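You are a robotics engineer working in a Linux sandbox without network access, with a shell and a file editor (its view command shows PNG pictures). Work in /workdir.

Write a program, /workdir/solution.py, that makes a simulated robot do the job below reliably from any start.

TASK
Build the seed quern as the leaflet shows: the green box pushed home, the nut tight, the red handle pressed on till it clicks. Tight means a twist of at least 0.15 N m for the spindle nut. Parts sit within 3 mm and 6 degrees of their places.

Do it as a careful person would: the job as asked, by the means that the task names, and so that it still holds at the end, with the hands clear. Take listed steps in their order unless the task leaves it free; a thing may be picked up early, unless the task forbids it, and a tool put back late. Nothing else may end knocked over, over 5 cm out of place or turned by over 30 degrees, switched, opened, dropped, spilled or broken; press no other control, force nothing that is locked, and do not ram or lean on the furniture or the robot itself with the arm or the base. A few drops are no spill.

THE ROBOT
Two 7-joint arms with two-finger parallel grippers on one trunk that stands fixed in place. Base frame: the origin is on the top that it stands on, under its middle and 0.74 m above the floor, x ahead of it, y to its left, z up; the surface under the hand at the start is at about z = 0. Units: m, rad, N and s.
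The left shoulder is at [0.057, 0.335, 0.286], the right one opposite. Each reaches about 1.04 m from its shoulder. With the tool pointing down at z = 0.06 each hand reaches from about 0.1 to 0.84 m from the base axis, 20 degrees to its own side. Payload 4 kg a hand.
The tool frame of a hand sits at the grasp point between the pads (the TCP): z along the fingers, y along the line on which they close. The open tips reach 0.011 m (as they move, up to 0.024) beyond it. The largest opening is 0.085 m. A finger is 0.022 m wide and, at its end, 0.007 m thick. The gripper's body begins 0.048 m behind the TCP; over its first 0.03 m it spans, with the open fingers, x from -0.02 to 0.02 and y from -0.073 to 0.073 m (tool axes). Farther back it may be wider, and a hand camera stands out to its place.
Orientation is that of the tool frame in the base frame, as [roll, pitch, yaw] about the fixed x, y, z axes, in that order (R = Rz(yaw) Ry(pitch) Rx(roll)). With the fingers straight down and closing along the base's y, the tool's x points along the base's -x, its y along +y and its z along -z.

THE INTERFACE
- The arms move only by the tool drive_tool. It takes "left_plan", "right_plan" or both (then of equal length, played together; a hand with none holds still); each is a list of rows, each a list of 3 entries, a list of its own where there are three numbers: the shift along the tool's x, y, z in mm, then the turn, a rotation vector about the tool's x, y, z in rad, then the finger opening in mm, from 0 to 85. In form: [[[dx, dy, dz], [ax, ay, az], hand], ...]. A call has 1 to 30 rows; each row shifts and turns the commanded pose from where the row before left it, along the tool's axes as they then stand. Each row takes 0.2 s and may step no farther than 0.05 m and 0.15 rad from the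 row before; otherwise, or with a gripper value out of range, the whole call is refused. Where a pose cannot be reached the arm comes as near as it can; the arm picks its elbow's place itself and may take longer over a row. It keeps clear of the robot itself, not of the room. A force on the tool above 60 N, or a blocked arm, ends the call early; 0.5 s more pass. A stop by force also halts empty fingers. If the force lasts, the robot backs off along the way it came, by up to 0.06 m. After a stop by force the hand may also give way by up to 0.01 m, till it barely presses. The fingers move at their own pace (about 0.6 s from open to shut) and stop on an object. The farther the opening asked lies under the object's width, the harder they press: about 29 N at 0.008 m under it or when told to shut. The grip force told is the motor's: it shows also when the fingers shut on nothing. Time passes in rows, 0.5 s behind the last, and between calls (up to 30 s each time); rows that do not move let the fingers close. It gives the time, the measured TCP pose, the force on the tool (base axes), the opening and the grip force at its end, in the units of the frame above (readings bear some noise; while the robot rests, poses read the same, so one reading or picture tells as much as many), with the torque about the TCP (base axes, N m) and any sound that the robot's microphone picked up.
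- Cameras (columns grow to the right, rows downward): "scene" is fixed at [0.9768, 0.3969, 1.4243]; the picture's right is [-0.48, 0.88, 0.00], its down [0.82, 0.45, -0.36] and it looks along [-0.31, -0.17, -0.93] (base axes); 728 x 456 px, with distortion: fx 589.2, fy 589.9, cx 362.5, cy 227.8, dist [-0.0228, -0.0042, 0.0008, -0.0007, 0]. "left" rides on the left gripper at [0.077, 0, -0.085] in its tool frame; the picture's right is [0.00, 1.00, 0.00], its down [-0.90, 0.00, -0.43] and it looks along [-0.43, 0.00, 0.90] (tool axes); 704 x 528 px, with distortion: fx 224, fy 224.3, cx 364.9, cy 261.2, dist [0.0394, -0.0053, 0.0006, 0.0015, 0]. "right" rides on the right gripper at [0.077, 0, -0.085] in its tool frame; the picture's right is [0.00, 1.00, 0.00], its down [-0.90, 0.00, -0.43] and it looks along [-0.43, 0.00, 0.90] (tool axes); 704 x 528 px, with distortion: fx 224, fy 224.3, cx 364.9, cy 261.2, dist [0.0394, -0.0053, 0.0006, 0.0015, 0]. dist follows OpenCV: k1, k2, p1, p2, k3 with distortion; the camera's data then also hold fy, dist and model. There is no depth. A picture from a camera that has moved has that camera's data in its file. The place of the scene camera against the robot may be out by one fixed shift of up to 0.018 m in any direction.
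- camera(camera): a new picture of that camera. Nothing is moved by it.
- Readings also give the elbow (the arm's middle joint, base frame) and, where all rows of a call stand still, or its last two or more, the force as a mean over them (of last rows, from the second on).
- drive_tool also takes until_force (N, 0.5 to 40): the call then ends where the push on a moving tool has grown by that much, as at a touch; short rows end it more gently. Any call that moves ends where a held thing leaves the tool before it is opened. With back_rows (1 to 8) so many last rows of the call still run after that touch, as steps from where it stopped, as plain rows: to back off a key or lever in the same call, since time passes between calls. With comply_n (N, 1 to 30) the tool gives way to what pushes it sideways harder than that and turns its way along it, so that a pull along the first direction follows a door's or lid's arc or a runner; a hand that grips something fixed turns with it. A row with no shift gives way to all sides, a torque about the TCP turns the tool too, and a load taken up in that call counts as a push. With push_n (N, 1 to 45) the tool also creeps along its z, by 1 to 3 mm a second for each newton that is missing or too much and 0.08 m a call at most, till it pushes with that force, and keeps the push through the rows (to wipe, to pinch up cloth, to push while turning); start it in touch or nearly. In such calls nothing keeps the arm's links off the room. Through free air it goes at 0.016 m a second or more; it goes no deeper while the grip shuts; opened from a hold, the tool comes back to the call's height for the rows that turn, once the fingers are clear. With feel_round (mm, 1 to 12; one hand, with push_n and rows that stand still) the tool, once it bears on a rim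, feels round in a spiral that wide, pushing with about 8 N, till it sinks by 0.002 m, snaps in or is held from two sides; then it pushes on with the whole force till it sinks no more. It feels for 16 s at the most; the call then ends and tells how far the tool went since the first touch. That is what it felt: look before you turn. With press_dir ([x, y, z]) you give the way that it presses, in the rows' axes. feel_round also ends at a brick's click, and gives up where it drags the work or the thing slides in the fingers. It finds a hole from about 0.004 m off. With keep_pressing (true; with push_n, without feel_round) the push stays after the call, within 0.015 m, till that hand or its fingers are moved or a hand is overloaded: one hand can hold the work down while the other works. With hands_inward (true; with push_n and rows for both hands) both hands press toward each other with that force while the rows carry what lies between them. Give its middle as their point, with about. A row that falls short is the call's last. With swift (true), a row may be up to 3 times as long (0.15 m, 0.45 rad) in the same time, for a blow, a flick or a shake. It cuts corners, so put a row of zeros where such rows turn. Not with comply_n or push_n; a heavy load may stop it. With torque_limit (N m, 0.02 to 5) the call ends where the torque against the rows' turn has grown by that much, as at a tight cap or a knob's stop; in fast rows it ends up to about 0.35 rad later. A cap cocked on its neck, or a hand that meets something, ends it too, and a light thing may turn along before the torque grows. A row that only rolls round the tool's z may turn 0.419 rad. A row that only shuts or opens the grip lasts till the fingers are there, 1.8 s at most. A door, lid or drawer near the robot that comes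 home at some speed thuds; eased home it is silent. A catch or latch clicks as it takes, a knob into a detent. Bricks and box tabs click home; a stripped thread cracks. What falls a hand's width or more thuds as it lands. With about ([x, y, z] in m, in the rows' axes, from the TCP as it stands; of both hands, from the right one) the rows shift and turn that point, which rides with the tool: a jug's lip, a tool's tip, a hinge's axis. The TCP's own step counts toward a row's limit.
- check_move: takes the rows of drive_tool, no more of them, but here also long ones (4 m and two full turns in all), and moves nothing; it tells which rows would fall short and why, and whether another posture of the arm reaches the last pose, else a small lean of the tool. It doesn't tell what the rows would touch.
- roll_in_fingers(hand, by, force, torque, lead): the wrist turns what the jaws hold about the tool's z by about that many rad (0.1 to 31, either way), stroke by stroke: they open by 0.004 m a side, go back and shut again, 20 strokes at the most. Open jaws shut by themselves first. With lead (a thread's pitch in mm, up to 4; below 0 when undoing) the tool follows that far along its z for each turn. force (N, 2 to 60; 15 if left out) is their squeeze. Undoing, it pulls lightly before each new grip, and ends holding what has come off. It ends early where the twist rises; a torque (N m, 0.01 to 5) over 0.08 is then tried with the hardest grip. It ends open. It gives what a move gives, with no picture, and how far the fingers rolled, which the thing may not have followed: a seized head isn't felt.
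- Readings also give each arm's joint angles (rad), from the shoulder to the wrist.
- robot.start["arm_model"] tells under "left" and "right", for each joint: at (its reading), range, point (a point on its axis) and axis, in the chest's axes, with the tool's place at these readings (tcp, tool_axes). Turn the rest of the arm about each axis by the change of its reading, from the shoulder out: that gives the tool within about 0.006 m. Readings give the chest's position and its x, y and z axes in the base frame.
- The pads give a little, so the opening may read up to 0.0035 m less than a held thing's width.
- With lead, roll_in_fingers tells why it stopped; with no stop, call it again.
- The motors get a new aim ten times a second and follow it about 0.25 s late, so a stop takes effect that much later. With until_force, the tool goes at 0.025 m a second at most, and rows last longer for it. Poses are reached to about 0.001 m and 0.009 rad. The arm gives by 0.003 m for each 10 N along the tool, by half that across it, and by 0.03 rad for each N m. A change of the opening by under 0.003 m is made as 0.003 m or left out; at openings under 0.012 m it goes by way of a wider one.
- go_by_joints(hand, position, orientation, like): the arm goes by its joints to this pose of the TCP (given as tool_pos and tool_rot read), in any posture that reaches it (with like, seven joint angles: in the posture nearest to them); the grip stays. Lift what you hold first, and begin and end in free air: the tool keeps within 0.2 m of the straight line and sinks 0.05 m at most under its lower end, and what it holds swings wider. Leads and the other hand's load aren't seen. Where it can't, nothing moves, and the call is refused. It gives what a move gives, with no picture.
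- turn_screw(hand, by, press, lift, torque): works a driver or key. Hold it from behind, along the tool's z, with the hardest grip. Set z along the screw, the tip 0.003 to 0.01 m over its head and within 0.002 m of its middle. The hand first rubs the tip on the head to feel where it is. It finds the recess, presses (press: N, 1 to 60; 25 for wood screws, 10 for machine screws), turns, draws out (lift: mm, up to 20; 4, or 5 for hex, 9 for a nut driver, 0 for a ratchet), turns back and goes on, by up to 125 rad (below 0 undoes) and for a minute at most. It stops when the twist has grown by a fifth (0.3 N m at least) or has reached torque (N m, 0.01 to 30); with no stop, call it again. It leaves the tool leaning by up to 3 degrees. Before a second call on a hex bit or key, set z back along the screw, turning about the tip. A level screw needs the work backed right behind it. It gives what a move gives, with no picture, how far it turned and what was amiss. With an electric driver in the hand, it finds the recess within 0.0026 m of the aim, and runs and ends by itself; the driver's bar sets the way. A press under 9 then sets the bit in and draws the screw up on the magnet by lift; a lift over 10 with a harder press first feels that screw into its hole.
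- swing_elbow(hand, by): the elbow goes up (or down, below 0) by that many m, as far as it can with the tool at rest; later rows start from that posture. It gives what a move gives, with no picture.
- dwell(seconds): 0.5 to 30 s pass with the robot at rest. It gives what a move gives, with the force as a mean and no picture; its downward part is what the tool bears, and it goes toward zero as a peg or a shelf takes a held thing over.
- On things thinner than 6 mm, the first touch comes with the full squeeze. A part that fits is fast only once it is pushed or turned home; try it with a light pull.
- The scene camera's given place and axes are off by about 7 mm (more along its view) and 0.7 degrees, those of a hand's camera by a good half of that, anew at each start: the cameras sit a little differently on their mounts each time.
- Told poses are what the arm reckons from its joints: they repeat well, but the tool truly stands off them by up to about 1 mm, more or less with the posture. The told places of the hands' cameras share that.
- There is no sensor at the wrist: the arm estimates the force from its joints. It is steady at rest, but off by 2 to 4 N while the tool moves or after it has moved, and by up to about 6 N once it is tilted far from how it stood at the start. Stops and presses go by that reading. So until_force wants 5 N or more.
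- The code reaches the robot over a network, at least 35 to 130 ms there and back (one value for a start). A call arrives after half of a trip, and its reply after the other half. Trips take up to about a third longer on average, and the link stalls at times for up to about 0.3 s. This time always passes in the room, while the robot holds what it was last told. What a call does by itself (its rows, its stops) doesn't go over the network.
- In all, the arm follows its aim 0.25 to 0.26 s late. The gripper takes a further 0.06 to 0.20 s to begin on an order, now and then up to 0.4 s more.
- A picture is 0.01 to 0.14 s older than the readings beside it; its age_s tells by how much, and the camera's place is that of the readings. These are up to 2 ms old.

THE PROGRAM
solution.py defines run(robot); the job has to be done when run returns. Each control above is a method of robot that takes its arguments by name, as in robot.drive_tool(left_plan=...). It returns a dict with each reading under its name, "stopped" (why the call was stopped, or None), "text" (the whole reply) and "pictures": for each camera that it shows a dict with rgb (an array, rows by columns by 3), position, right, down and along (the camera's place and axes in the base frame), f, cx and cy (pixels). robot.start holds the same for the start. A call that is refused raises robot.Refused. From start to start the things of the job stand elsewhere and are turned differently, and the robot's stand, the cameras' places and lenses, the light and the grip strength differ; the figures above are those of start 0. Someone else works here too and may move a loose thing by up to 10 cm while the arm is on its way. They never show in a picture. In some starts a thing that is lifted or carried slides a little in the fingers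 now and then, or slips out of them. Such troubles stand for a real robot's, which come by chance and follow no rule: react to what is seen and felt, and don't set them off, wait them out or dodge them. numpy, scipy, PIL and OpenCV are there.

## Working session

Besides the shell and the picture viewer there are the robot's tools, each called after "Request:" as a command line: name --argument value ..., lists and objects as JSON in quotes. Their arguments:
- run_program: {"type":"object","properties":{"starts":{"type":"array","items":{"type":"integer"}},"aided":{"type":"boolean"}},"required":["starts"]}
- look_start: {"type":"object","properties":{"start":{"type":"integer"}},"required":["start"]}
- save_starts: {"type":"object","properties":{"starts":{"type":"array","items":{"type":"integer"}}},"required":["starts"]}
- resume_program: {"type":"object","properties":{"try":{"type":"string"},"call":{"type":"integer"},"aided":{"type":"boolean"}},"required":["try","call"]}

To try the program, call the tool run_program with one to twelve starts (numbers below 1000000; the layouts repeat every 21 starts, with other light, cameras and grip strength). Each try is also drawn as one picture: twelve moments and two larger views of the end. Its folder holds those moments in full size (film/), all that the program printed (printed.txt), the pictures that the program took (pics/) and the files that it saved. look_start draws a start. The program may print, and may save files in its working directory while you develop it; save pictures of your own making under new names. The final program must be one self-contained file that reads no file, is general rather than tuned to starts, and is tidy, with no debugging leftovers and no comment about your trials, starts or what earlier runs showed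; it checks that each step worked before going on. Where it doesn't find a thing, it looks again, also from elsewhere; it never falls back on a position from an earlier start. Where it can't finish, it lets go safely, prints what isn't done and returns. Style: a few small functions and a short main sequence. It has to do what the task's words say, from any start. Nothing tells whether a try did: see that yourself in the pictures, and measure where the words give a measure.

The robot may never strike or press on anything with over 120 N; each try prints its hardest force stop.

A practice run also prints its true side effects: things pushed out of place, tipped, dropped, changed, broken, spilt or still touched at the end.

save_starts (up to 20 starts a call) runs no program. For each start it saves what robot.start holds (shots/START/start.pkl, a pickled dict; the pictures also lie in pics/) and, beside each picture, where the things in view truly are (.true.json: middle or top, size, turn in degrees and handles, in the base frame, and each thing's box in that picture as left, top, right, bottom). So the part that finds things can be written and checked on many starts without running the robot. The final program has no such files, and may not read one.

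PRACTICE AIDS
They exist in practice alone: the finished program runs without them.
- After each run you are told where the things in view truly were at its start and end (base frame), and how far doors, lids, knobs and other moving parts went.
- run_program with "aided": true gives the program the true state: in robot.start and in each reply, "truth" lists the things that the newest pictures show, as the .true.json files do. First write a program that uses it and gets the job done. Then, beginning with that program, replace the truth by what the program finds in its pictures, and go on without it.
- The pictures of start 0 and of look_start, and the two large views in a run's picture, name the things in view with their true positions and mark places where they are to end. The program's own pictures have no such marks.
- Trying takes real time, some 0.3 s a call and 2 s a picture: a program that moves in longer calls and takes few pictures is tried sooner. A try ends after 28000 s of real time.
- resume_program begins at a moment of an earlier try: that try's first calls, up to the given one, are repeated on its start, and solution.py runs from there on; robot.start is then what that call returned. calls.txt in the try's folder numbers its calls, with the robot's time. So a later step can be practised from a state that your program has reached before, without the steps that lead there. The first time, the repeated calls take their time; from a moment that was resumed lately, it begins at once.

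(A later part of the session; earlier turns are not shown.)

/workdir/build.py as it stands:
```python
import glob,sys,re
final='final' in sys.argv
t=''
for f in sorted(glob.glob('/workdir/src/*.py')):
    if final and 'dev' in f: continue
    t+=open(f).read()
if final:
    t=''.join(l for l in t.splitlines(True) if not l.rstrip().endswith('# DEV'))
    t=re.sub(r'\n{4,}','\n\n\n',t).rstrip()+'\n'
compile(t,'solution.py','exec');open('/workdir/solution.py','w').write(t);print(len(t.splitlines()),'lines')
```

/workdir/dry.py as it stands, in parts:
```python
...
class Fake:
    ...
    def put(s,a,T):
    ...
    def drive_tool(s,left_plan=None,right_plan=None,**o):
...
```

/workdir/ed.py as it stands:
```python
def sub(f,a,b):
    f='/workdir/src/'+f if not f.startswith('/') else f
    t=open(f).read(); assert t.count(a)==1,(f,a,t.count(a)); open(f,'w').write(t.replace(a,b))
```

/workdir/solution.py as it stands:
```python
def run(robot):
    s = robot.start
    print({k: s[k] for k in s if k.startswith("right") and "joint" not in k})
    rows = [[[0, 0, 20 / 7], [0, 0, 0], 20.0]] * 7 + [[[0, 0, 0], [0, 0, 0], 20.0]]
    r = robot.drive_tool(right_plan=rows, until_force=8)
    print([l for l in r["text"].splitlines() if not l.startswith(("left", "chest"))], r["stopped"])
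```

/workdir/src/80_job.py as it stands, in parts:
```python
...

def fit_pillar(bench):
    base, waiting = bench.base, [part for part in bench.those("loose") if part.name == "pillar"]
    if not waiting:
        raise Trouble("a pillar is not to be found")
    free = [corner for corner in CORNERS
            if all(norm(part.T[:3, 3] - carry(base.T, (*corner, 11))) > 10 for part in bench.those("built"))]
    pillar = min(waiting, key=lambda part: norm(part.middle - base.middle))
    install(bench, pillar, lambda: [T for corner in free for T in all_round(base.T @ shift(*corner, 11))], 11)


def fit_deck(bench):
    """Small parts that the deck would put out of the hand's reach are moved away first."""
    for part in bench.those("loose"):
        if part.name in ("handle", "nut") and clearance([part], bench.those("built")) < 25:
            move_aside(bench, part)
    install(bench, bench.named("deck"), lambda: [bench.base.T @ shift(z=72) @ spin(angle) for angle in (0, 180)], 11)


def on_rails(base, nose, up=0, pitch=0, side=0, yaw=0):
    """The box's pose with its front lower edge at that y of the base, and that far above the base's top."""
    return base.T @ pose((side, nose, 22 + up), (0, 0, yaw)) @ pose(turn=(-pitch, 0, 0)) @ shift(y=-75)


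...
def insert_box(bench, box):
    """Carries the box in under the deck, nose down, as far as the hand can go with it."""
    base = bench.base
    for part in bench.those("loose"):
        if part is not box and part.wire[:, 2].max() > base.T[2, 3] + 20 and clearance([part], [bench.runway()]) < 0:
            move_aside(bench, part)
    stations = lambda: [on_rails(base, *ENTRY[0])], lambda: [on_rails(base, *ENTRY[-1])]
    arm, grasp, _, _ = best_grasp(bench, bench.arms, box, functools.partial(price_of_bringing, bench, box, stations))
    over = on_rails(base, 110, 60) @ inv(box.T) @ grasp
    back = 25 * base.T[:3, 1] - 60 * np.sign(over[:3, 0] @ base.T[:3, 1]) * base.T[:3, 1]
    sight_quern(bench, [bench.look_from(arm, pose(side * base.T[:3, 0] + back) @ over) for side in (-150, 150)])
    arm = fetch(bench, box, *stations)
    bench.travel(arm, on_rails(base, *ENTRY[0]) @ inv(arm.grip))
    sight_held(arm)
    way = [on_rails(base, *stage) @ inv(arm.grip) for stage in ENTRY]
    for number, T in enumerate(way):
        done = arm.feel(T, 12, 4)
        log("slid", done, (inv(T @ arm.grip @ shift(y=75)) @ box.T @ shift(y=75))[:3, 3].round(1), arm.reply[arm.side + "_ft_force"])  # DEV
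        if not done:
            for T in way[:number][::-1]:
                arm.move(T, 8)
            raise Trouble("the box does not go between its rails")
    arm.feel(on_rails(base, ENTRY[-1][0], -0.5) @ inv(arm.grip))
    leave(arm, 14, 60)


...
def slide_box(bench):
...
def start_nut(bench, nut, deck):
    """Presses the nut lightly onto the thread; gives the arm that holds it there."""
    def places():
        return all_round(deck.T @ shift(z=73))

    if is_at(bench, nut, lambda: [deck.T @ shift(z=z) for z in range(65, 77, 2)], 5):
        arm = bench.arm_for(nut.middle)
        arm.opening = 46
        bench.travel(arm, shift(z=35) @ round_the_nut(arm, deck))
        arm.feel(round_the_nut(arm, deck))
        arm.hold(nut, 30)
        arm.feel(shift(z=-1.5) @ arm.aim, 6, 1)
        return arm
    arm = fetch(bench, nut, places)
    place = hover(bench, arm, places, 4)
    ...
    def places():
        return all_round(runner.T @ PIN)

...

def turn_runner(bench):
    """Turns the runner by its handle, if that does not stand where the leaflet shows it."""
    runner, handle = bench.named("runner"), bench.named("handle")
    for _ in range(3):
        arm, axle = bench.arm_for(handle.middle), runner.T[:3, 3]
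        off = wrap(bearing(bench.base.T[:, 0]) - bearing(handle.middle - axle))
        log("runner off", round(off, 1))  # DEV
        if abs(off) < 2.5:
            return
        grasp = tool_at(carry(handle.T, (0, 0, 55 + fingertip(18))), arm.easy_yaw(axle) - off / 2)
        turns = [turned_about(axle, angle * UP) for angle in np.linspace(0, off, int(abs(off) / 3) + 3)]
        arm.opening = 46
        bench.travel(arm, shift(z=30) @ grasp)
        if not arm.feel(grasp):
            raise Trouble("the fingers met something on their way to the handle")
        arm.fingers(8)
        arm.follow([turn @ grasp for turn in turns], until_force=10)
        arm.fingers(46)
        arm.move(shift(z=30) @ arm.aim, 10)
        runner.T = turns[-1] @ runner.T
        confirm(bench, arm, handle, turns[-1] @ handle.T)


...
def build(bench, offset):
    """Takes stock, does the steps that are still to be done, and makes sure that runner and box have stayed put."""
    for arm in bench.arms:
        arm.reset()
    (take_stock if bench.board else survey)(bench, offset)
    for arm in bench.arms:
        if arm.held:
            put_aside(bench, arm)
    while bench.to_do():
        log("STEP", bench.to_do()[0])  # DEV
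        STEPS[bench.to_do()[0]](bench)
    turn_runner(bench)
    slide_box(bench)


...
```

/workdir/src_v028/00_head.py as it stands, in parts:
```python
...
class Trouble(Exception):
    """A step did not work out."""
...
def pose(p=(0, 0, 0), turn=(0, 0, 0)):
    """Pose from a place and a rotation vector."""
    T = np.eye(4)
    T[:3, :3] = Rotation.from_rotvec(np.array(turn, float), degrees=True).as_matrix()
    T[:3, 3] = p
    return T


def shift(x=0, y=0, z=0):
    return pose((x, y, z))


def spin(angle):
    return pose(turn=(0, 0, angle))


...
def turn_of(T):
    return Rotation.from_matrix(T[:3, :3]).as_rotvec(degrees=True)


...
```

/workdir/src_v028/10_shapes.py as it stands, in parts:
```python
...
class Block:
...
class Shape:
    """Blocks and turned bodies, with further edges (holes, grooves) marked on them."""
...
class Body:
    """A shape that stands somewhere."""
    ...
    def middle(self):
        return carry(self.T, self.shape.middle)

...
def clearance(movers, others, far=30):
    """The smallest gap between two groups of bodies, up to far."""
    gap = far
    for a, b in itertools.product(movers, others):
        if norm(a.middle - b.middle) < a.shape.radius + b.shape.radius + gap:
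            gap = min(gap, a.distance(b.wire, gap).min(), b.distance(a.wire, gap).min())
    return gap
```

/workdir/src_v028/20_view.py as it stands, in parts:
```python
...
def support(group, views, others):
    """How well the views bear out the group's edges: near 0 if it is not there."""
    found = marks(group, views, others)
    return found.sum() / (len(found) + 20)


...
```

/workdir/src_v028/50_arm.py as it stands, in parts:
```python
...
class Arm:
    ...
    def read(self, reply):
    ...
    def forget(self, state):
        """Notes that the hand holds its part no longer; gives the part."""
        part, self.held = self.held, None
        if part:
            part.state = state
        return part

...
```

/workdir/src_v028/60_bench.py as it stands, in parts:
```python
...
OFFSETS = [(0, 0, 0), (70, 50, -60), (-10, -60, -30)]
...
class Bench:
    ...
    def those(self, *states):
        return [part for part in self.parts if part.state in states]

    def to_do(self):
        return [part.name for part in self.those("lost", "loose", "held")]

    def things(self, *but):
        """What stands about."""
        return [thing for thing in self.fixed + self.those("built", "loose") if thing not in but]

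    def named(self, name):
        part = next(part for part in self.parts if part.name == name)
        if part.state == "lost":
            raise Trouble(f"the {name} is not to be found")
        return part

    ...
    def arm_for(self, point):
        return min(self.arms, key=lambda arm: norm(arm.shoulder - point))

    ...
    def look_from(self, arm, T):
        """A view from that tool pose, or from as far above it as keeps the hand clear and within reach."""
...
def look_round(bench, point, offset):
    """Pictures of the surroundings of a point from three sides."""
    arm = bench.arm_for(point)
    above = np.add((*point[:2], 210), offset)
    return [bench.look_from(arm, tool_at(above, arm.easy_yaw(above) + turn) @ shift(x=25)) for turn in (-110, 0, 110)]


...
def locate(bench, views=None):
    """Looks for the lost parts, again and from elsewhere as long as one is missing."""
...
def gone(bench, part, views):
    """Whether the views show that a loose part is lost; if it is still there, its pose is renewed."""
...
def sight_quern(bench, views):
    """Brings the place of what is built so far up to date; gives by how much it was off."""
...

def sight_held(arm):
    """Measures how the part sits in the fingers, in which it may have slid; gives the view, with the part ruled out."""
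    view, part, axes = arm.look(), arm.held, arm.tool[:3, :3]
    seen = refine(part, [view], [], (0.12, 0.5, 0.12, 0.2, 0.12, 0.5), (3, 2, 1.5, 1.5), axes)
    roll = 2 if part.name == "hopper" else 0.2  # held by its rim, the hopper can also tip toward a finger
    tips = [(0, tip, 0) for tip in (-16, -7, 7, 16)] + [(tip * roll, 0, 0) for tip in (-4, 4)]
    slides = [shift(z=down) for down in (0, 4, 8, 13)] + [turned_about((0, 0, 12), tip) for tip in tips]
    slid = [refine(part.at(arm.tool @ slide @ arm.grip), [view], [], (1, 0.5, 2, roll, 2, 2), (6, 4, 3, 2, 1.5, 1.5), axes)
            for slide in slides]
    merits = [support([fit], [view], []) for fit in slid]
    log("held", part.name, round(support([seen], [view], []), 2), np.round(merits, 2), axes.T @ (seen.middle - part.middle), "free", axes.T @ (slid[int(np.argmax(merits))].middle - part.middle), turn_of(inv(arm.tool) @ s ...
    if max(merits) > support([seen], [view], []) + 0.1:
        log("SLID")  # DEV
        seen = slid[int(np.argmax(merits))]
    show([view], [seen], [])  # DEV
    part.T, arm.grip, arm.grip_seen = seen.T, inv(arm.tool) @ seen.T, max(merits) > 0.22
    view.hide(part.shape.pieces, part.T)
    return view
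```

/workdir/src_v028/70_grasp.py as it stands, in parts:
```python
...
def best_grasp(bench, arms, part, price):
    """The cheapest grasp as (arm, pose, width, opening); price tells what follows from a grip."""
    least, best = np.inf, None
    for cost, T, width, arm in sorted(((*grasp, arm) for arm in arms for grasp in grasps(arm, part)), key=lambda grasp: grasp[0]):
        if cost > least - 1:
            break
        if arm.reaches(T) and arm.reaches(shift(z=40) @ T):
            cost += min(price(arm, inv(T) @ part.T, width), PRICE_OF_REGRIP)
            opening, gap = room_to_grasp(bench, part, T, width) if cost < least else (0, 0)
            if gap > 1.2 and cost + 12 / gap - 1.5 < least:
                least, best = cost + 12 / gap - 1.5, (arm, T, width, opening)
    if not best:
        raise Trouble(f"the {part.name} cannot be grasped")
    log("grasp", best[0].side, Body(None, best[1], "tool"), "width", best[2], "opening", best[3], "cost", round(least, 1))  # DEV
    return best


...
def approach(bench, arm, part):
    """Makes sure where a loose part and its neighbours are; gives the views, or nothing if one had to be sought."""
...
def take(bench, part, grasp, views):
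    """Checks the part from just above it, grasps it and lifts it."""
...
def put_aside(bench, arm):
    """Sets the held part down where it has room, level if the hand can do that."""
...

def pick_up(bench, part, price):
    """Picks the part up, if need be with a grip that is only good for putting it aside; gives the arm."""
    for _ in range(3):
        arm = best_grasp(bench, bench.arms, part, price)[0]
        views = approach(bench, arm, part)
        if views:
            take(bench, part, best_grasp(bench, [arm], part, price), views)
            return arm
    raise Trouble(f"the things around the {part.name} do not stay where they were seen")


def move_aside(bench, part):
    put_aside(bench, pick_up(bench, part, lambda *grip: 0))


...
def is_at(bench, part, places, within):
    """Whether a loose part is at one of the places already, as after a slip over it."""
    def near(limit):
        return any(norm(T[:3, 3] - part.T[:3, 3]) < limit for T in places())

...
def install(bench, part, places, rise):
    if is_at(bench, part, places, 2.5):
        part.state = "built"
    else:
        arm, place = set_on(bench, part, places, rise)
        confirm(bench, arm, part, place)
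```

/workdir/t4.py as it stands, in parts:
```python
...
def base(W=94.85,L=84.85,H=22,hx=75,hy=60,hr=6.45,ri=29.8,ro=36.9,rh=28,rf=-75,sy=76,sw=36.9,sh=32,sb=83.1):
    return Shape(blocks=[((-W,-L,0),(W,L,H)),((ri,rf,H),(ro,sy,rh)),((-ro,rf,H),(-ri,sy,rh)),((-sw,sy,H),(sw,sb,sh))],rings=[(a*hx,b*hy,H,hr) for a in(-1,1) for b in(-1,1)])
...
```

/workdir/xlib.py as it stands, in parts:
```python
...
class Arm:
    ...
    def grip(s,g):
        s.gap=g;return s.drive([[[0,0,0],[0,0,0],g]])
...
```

```bash
cd /workdir && python3 - <<'E'
from ed import sub
sub('15_things.py', "FENCE = ", "OVER_BASE = Shape(Block((-95, 95), (-85, 85), (24, 90)))\nFENCE = ")
sub('60_bench.py', '''def sight_held(arm):''', '''def inspect(bench, name):
    """Looks from three sides whether the built parts of that name are still at their places."""
    views = look_round(bench, bench.base.middle, OFFSETS[0])
    sight_quern(bench, views)
    for part in [part for part in bench.those("built") if part.name == name]:
        before = part.at(part.T)
        if not gone(bench, part, views):
            log("inspected", name, round(support([part], views, bench.things(part)), 2), (part.middle - before.middle).round(1))  # DEV
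            part.T, part.state = (part.T, "loose") if norm(part.middle - before.middle) > 3 else (before.T, "built")
    if name in bench.to_do():
        raise Trouble(f"a {name} has been knocked out of its place")


def sight_held(arm):''')
sub('70_grasp.py', '''    """The cheapest grasp as (arm, pose, width, opening); price tells what follows from a grip."""''',
 '''    """The cheapest grasp as (arm, pose, width, opening), if there is one; price tells what follows from a grip."""''')
sub('70_grasp.py', '''    if not best:
        raise Trouble(f"the {part.name} cannot be grasped")
    log("grasp", best[0].side, Body(None, best[1], "tool"), "width", best[2], "opening", best[3], "cost", round(least, 1))  # DEV
''', '''    log("grasp", *((best[0].side, Body(None, best[1], "tool"), "width", best[2], "opening", best[3], "cost", round(least, 1)) if best else ("NONE", part)))  # DEV
''')
sub('70_grasp.py', '''def pick_up(bench, part, price):
    """Picks the part up, if need be with a grip that is only good for putting it aside; gives the arm."""
    for _ in range(3):
        arm = best_grasp(bench, bench.arms, part, price)[0]
        views = approach(bench, arm, part)
        if views:
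            take(bench, part, best_grasp(bench, [arm], part, price), views)
            return arm
    raise Trouble(f"the things around the {part.name} do not stay where they were seen")


def move_aside(bench, part):
    put_aside(bench, pick_up(bench, part, lambda *grip: 0))
''', '''def taker_of(bench, part, price):
    grasp = best_grasp(bench, bench.arms, part, price)
    return grasp[0] if grasp else bench.arm_for(part.middle)


def pick_up(bench, part, price, make_room=True):
    """Picks the part up, if need be with a grip that is only good for putting it aside; gives the arm."""
    for attempt in range(4):
        arm = taker_of(bench, part, price)
        views = approach(bench, arm, part)
        grasp = views and best_grasp(bench, [arm], part, price)
        if grasp:
            take(bench, part, grasp, views)
            return arm
        near = [other for other in bench.those("loose") if other is not part and clearance([part], [other]) < 30]
        if views and attempt and near and make_room:
            move_aside(bench, min(near, key=lambda other: clearance([part], [other])), make_room=False)
    raise Trouble(f"the {part.name} cannot be grasped")


def move_aside(bench, part, make_room=True):
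    put_aside(bench, pick_up(bench, part, lambda *grip: 0, make_room))
''')
sub('70_grasp.py', "return any(norm(T[:3, 3] - part.T[:3, 3]) < limit for T in places())", "return any(norm(part.at(T).middle - part.middle) < limit for T in places())")
sub('80_job.py', '''    arm, grasp, _, _ = best_grasp(bench, bench.arms, box, functools.partial(price_of_bringing, bench, box, stations))
    over = on_rails(base, 110, 60) @ inv(box.T) @ grasp
    back = 25 * base.T[:3, 1] - 60 * np.sign(over[:3, 0] @ base.T[:3, 1]) * base.T[:3, 1]
    sight_quern(bench, [bench.look_from(arm, pose(side * base.T[:3, 0] + back) @ over) for side in (-150, 150)])
''', '''    grasp = best_grasp(bench, bench.arms, box, functools.partial(price_of_bringing, bench, box, stations))
    if grasp:
        arm, over = grasp[0], on_rails(base, 110, 60) @ inv(box.T) @ grasp[1]
        back = 25 * base.T[:3, 1] - 60 * np.sign(over[:3, 0] @ base.T[:3, 1]) * base.T[:3, 1]
        sight_quern(bench, [bench.look_from(arm, pose(side * base.T[:3, 0] + back) @ over) for side in (-150, 150)])
''')
sub('80_job.py', '''def fit_pillar(bench):
    base, waiting''', '''def clear_base(bench):
    """Takes parts that have fallen onto the base off it, and seeks what they hid; tells whether there were any."""
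    space = [Body(OVER_BASE, bench.base.T)]
    fallen = [part for part in bench.those("loose") if part.name != "pillar" and clearance([part], space) < -1]
    for part in fallen:
        move_aside(bench, part)
        locate(bench)
    return bool(fallen)


def fit_pillar(bench):
    clear_base(bench)
    base, waiting''')
sub('80_job.py', '''    for part in bench.those("loose"):
        if part.name in ("handle", "nut") and clearance([part], bench.those("built")) < 25:
            move_aside(bench, part)
    install(bench, bench.named("deck"), lambda: [bench.base.T @ shift(z=72) @ spin(angle) for angle in (0, 180)], 11)
''', '''    def places():
        return [bench.base.T @ shift(z=72) @ spin(angle) for angle in (0, 180)]

    for part in bench.those("loose"):
        if part.name in ("handle", "nut") and clearance([part], bench.those("built")) < 25:
            move_aside(bench, part)
    if not is_at(bench, bench.named("deck"), places, 2.5):
        inspect(bench, "pillar")
        if clear_base(bench):
            inspect(bench, "pillar")
    install(bench, bench.named("deck"), places, 11)
''')
sub('80_job.py', '''    turn_runner(bench)
    slide_box(bench)
''', '''    turn_runner(bench)
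    inspect(bench, "hopper")
    slide_box(bench)
''')
sub('80_job.py', "and makes sure that runner and box have stayed put.", "and makes sure that nothing has shifted.")
E
python3 build.py; cat dry.py | head -80
```

```text
1902 lines
# dry run: fake kinematic robot, vision stubbed by the true world.  python3 dry.py [-v] layouts...
from off import *
import off,copy,traceback
G=off.__dict__
WORLD=pickle.load(open('/workdir/world.pkl','rb'))
class Refused(Exception): pass
class Fake:
    Refused=Refused
    def __init__(s,things):
        s.things=things;s.tool={a:tool_at((450,380*g,290),180) for a,g in(('left',1),('right',-1))};s.gap={'left':85,'right':85};s.held={'left':None,'right':None}
        s.tw={'left':0,'right':0};s.n=0;s.lastn=0;s.t=0;s.worst=[];s.maxtw=0;s.start=s.reply();s.start['pictures']={a:dict(position=[0,0,0],right=[1,0,0],down=[0,1,0],along=[0,0,1]) for a in s.tool}
    def easy(s,a,p): g=1 if a=='left' else -1;return 180*g+1.1*bearing(p-np.array([58,335*g,286]))
    def reply(s,text=''):
        r=dict(stopped=None,text=text,t=s.t)
        for a,T in s.tool.items():
            r[a+'_tool_pos']=(T[:3,3]/1e3).tolist();r[a+'_tool_rot']=Rotation.from_matrix(T[:3,:3]).as_euler('xyz').tolist();r[a+'_finger_gap']=s.gap[a]/1e3
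            r[a+'_joint angles']=[0]*6+[-np.radians(s.tw[a])*(1 if a=='left' else -1)];r[a+'_ft_force']=[0,0,0];r[a+'_mean force']=[0,0,0];r[a+'_moment']=[0,0,0]
        DEV['t']=s.t;DEV['calls']=s.n
        return r
    def put(s,a,T):
        s.tool[a]=T;p,yaw,lean=split_tool(T);s.tw[a]+=wrap(yaw-s.easy(a,p)-s.tw[a]);s.maxtw=max(s.maxtw,abs(s.tw[a]))
        if abs(s.tw[a])>172: s.note('twist',a,s.tw[a])
        arm=[x for x in DEV['bench'].arms if x.side==a][0]
        if not arm.reaches(T): s.note('reach',a,0)
        hand=[Body(gripper(round(s.gap[a])),T,'hand')];o='left' if a=='right' else 'right'
        h=s.held[a]
        if h: h[0].T=T@h[1]
        for th in s.things+[TABLE,Body(gripper(round(s.gap[o])),s.tool[o],'otherhand')]:
            if h and th is h[0]: continue
            if th.name=='box' and s.gap[a]==0 and s.n>s.lastn-1 and clearance(hand,[th],5)<0: th.T=th.T@shift(y=-clearance(hand,[th],5)+.1)
            c=clearance(hand,[th],5)
            if c<.8 and not(th.name=='board' and c>.3) and s.gap[a]>0 or c<-1.5: s.note('hand',th.name,c)
            if h and th.name!='otherhand':
                c=clearance([h[0]],[th],5)
                if c<-2.2 and (h[0].name,th.name) not in(('pillar','base'),('deck','pillar'),('handle','runner')): s.note(h[0].name,th.name,c)
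    def note(s,a,b,c):
        if not any(w[1:3]==(a,b) and w[0]>s.n-3 for w in s.worst): s.worst.append((s.n,a,b,round(float(c),1)));log('!!',a,b,round(c,1))
    def drive_tool(s,left_plan=None,right_plan=None,**o):
        a='left' if left_plan else 'right';rows=left_plan or right_plan;s.n+=1;assert len(rows)<=30
        for d,w,op in rows:
            if norm(d)>50 or norm(w)>.15 or not 0<=op<=85: raise Refused(f'row {d} {w} {op}')
            T=s.tool[a]@pose(d,np.degrees(w));s.t+=max(.2,norm(d)/25*('until_force' in o))
            if op>s.gap[a]:
                h=s.held[a];s.held[a]=None;s.gap[a]=op
                if h and h[0].wire[:,2].min()<12: h[0].T=set_level(h[0])
            elif op<s.gap[a]-.5 and not s.held[a]:
                s.gap[a],s.held[a]=s.close(a,T,op)
            s.put(a,T)
        s.t+=.6
        r=s.reply();r['heard']='snap'*('push_n' in o);return r
    def close(s,a,T,op):
        for g in np.arange(s.gap[a],op,-.5):
            tip=fingertip(g);P=carry(T,[(x,y*g/2,z) for x in np.arange(-11,12,1) for y in(-1,1) for z in np.arange(tip-20,tip+.1,1)])
            for th in s.things:
                if th.name not in('board','leaflet','base') and th.distance(P).min()<0: return g,(th,inv(T)@th.T)
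        return op,None
    def go_by_joints(s,hand,position,orientation,like):
        s.n+=1;s.t+=7;T=pose(np.array(position)*1e3);T[:3,:3]=Rotation.from_euler('xyz',orientation).as_matrix();s.tw[hand]=0;s.put(hand,T);return s.reply()
    def roll_in_fingers(s,hand,**o):
        s.n+=1;s.t+=40;nut=[t for t in s.things if t.name=='nut'][0];deck=[t for t in s.things if t.name=='deck'][0]
        dz=deck.T[2,3]+65-nut.T[2,3];nut.T=shift(z=dz)@nut.T;s.held[hand]=None;s.gap[hand]=38;s.put(hand,shift(z=dz)@s.tool[hand]);r=s.reply('the twist rose');r['stopped']='torque asked for';return r
    def dwell(s,seconds): s.t+=seconds;return s.reply()
class FView:
    def __init__(s,arm): s.arm=arm;s.tool=arm.tool.copy();arm.robot.t+=.3
    def hide(s,*a): pass
def world(n):
    th=[Body(SHAPES[k],T.copy(),k) for k,T in WORLD[n]]
    for t in th:
        if t.name in('board','base') or (t.name!='leaflet' and angle_between(t.T[:3,2],UP)<4): t.T=pose((*t.T[:2,3],0 if t.name=='board' or t.T[2,3]<4 else 9),(0,0,bearing(t.T[:,0])))
    return th
def dry(things):
    R=Fake(things)
    def fsurvey(bench,*a):
        c=[t.at(t.T.copy()) for t in things];board=c[0]
        bench.board=board
        for t in c[2:]: p=[p for p in bench.those('lost') if p.name==t.name][0];p.T=t.T;p.state='built' if t.name=='base' else 'loose'
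        bench.ground=[TABLE,Body(Shape(board.shape.pieces[0]),board.T)];bench.fixed=[c[1],Body(Shape(*board.shape.pieces[1:]),board.T,'rack'),Body(FENCE,board.T,'fence')]
    G.update(ATTEMPTS=1,survey=fsurvey,settle=lambda b,*a,**k:b.at(b.T),refine=lambda b,*a,**k:b.at(b.T),nudge=lambda b,v:(1,b),align=lambda *a,**k:np.eye(4),support=lambda *a:.8,marks=lambda *a:np.full(200,.8),
        right_way_round=lambda b,*a:b,by_its_pin=lambda b,*a:b,bore_shows=lambda *a:0,dev_start=lambda r:r,dev_end=lambda:0,show=lambda *a:0,nearest_views=lambda v,*a:v)
    Arm.look=lambda s:FView(s)
```

```bash
cd /workdir && cat > stress.py <<'E'
# appends a practice-only hook to the DEV build: lets held parts fall at random rows.  python3 stress.py mean_rows max_drops [names]
import sys,os
os.system('python3 build.py')
mean,most,names=int(sys.argv[1]),int(sys.argv[2]),sys.argv[3:]
open('solution.py','a').write(f'''
_follow = Arm.follow
def follow(self, poses, **options):
    rng = DEV.setdefault("rng", np.random.default_rng(int(abs(self.robot.start["left_tool_pos"][0]) * 1e4) + {mean}))
    if self.held and len(poses) > 7 and not options and DEV.get("drops", 0) < {most} and self.held.name in ({names!r} or [self.held.name]) \\
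            and not any(a.held is self.held for a in DEV["bench"].arms if a is not self):
        k = rng.geometric(1 / {mean})
        if k < len(poses) - 2:
            first = max(k - 20, 0)
            if first and not _follow(self, poses[:first]): return False
            rows = []
            for n, T in enumerate(poses[first:k + 2], first):
                step, self.aim = inv(self.aim) @ T, T
                rows.append([step[:3, 3].tolist(), np.radians(turn_of(step)).tolist(), float(self.opening if n < k else min(self.width + 10, 85))])
            part = self.held; part.T = poses[k] @ self.grip; self.forget("lost"); DEV["drops"] = DEV.get("drops", 0) + 1
            self.opening = min(self.width + 10, 85)
            self.read(self.robot.drive_tool(**{{self.side + "_plan": rows}})); self.aim = self.tool.copy(); part.T = self.tool @ self.grip
            raise Trouble(f"DROP {{part.name}} at {{part.middle.round().tolist()}}")
    return _follow(self, poses, **options)
Arm.follow = follow
''')
E
python3 build.py && python3 dry.py 0 2 9 2>&1 | cut -c1-200; python3 stress.py 45 4; python3 -c "import ast;ast.parse(open('/workdir/solution.py').read())"
```

```text
1902 lines
The quern is built.
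== 0 t 547 cpu 20 tw 130 parked ['handle'] []
The quern is built.
== 2 t 578 cpu 29 tw 130 parked ['handle', 'nut'] []
The quern is built.
== 9 t 585 cpu 26 tw 130 parked ['handle', 'nut'] []
1902 lines
```

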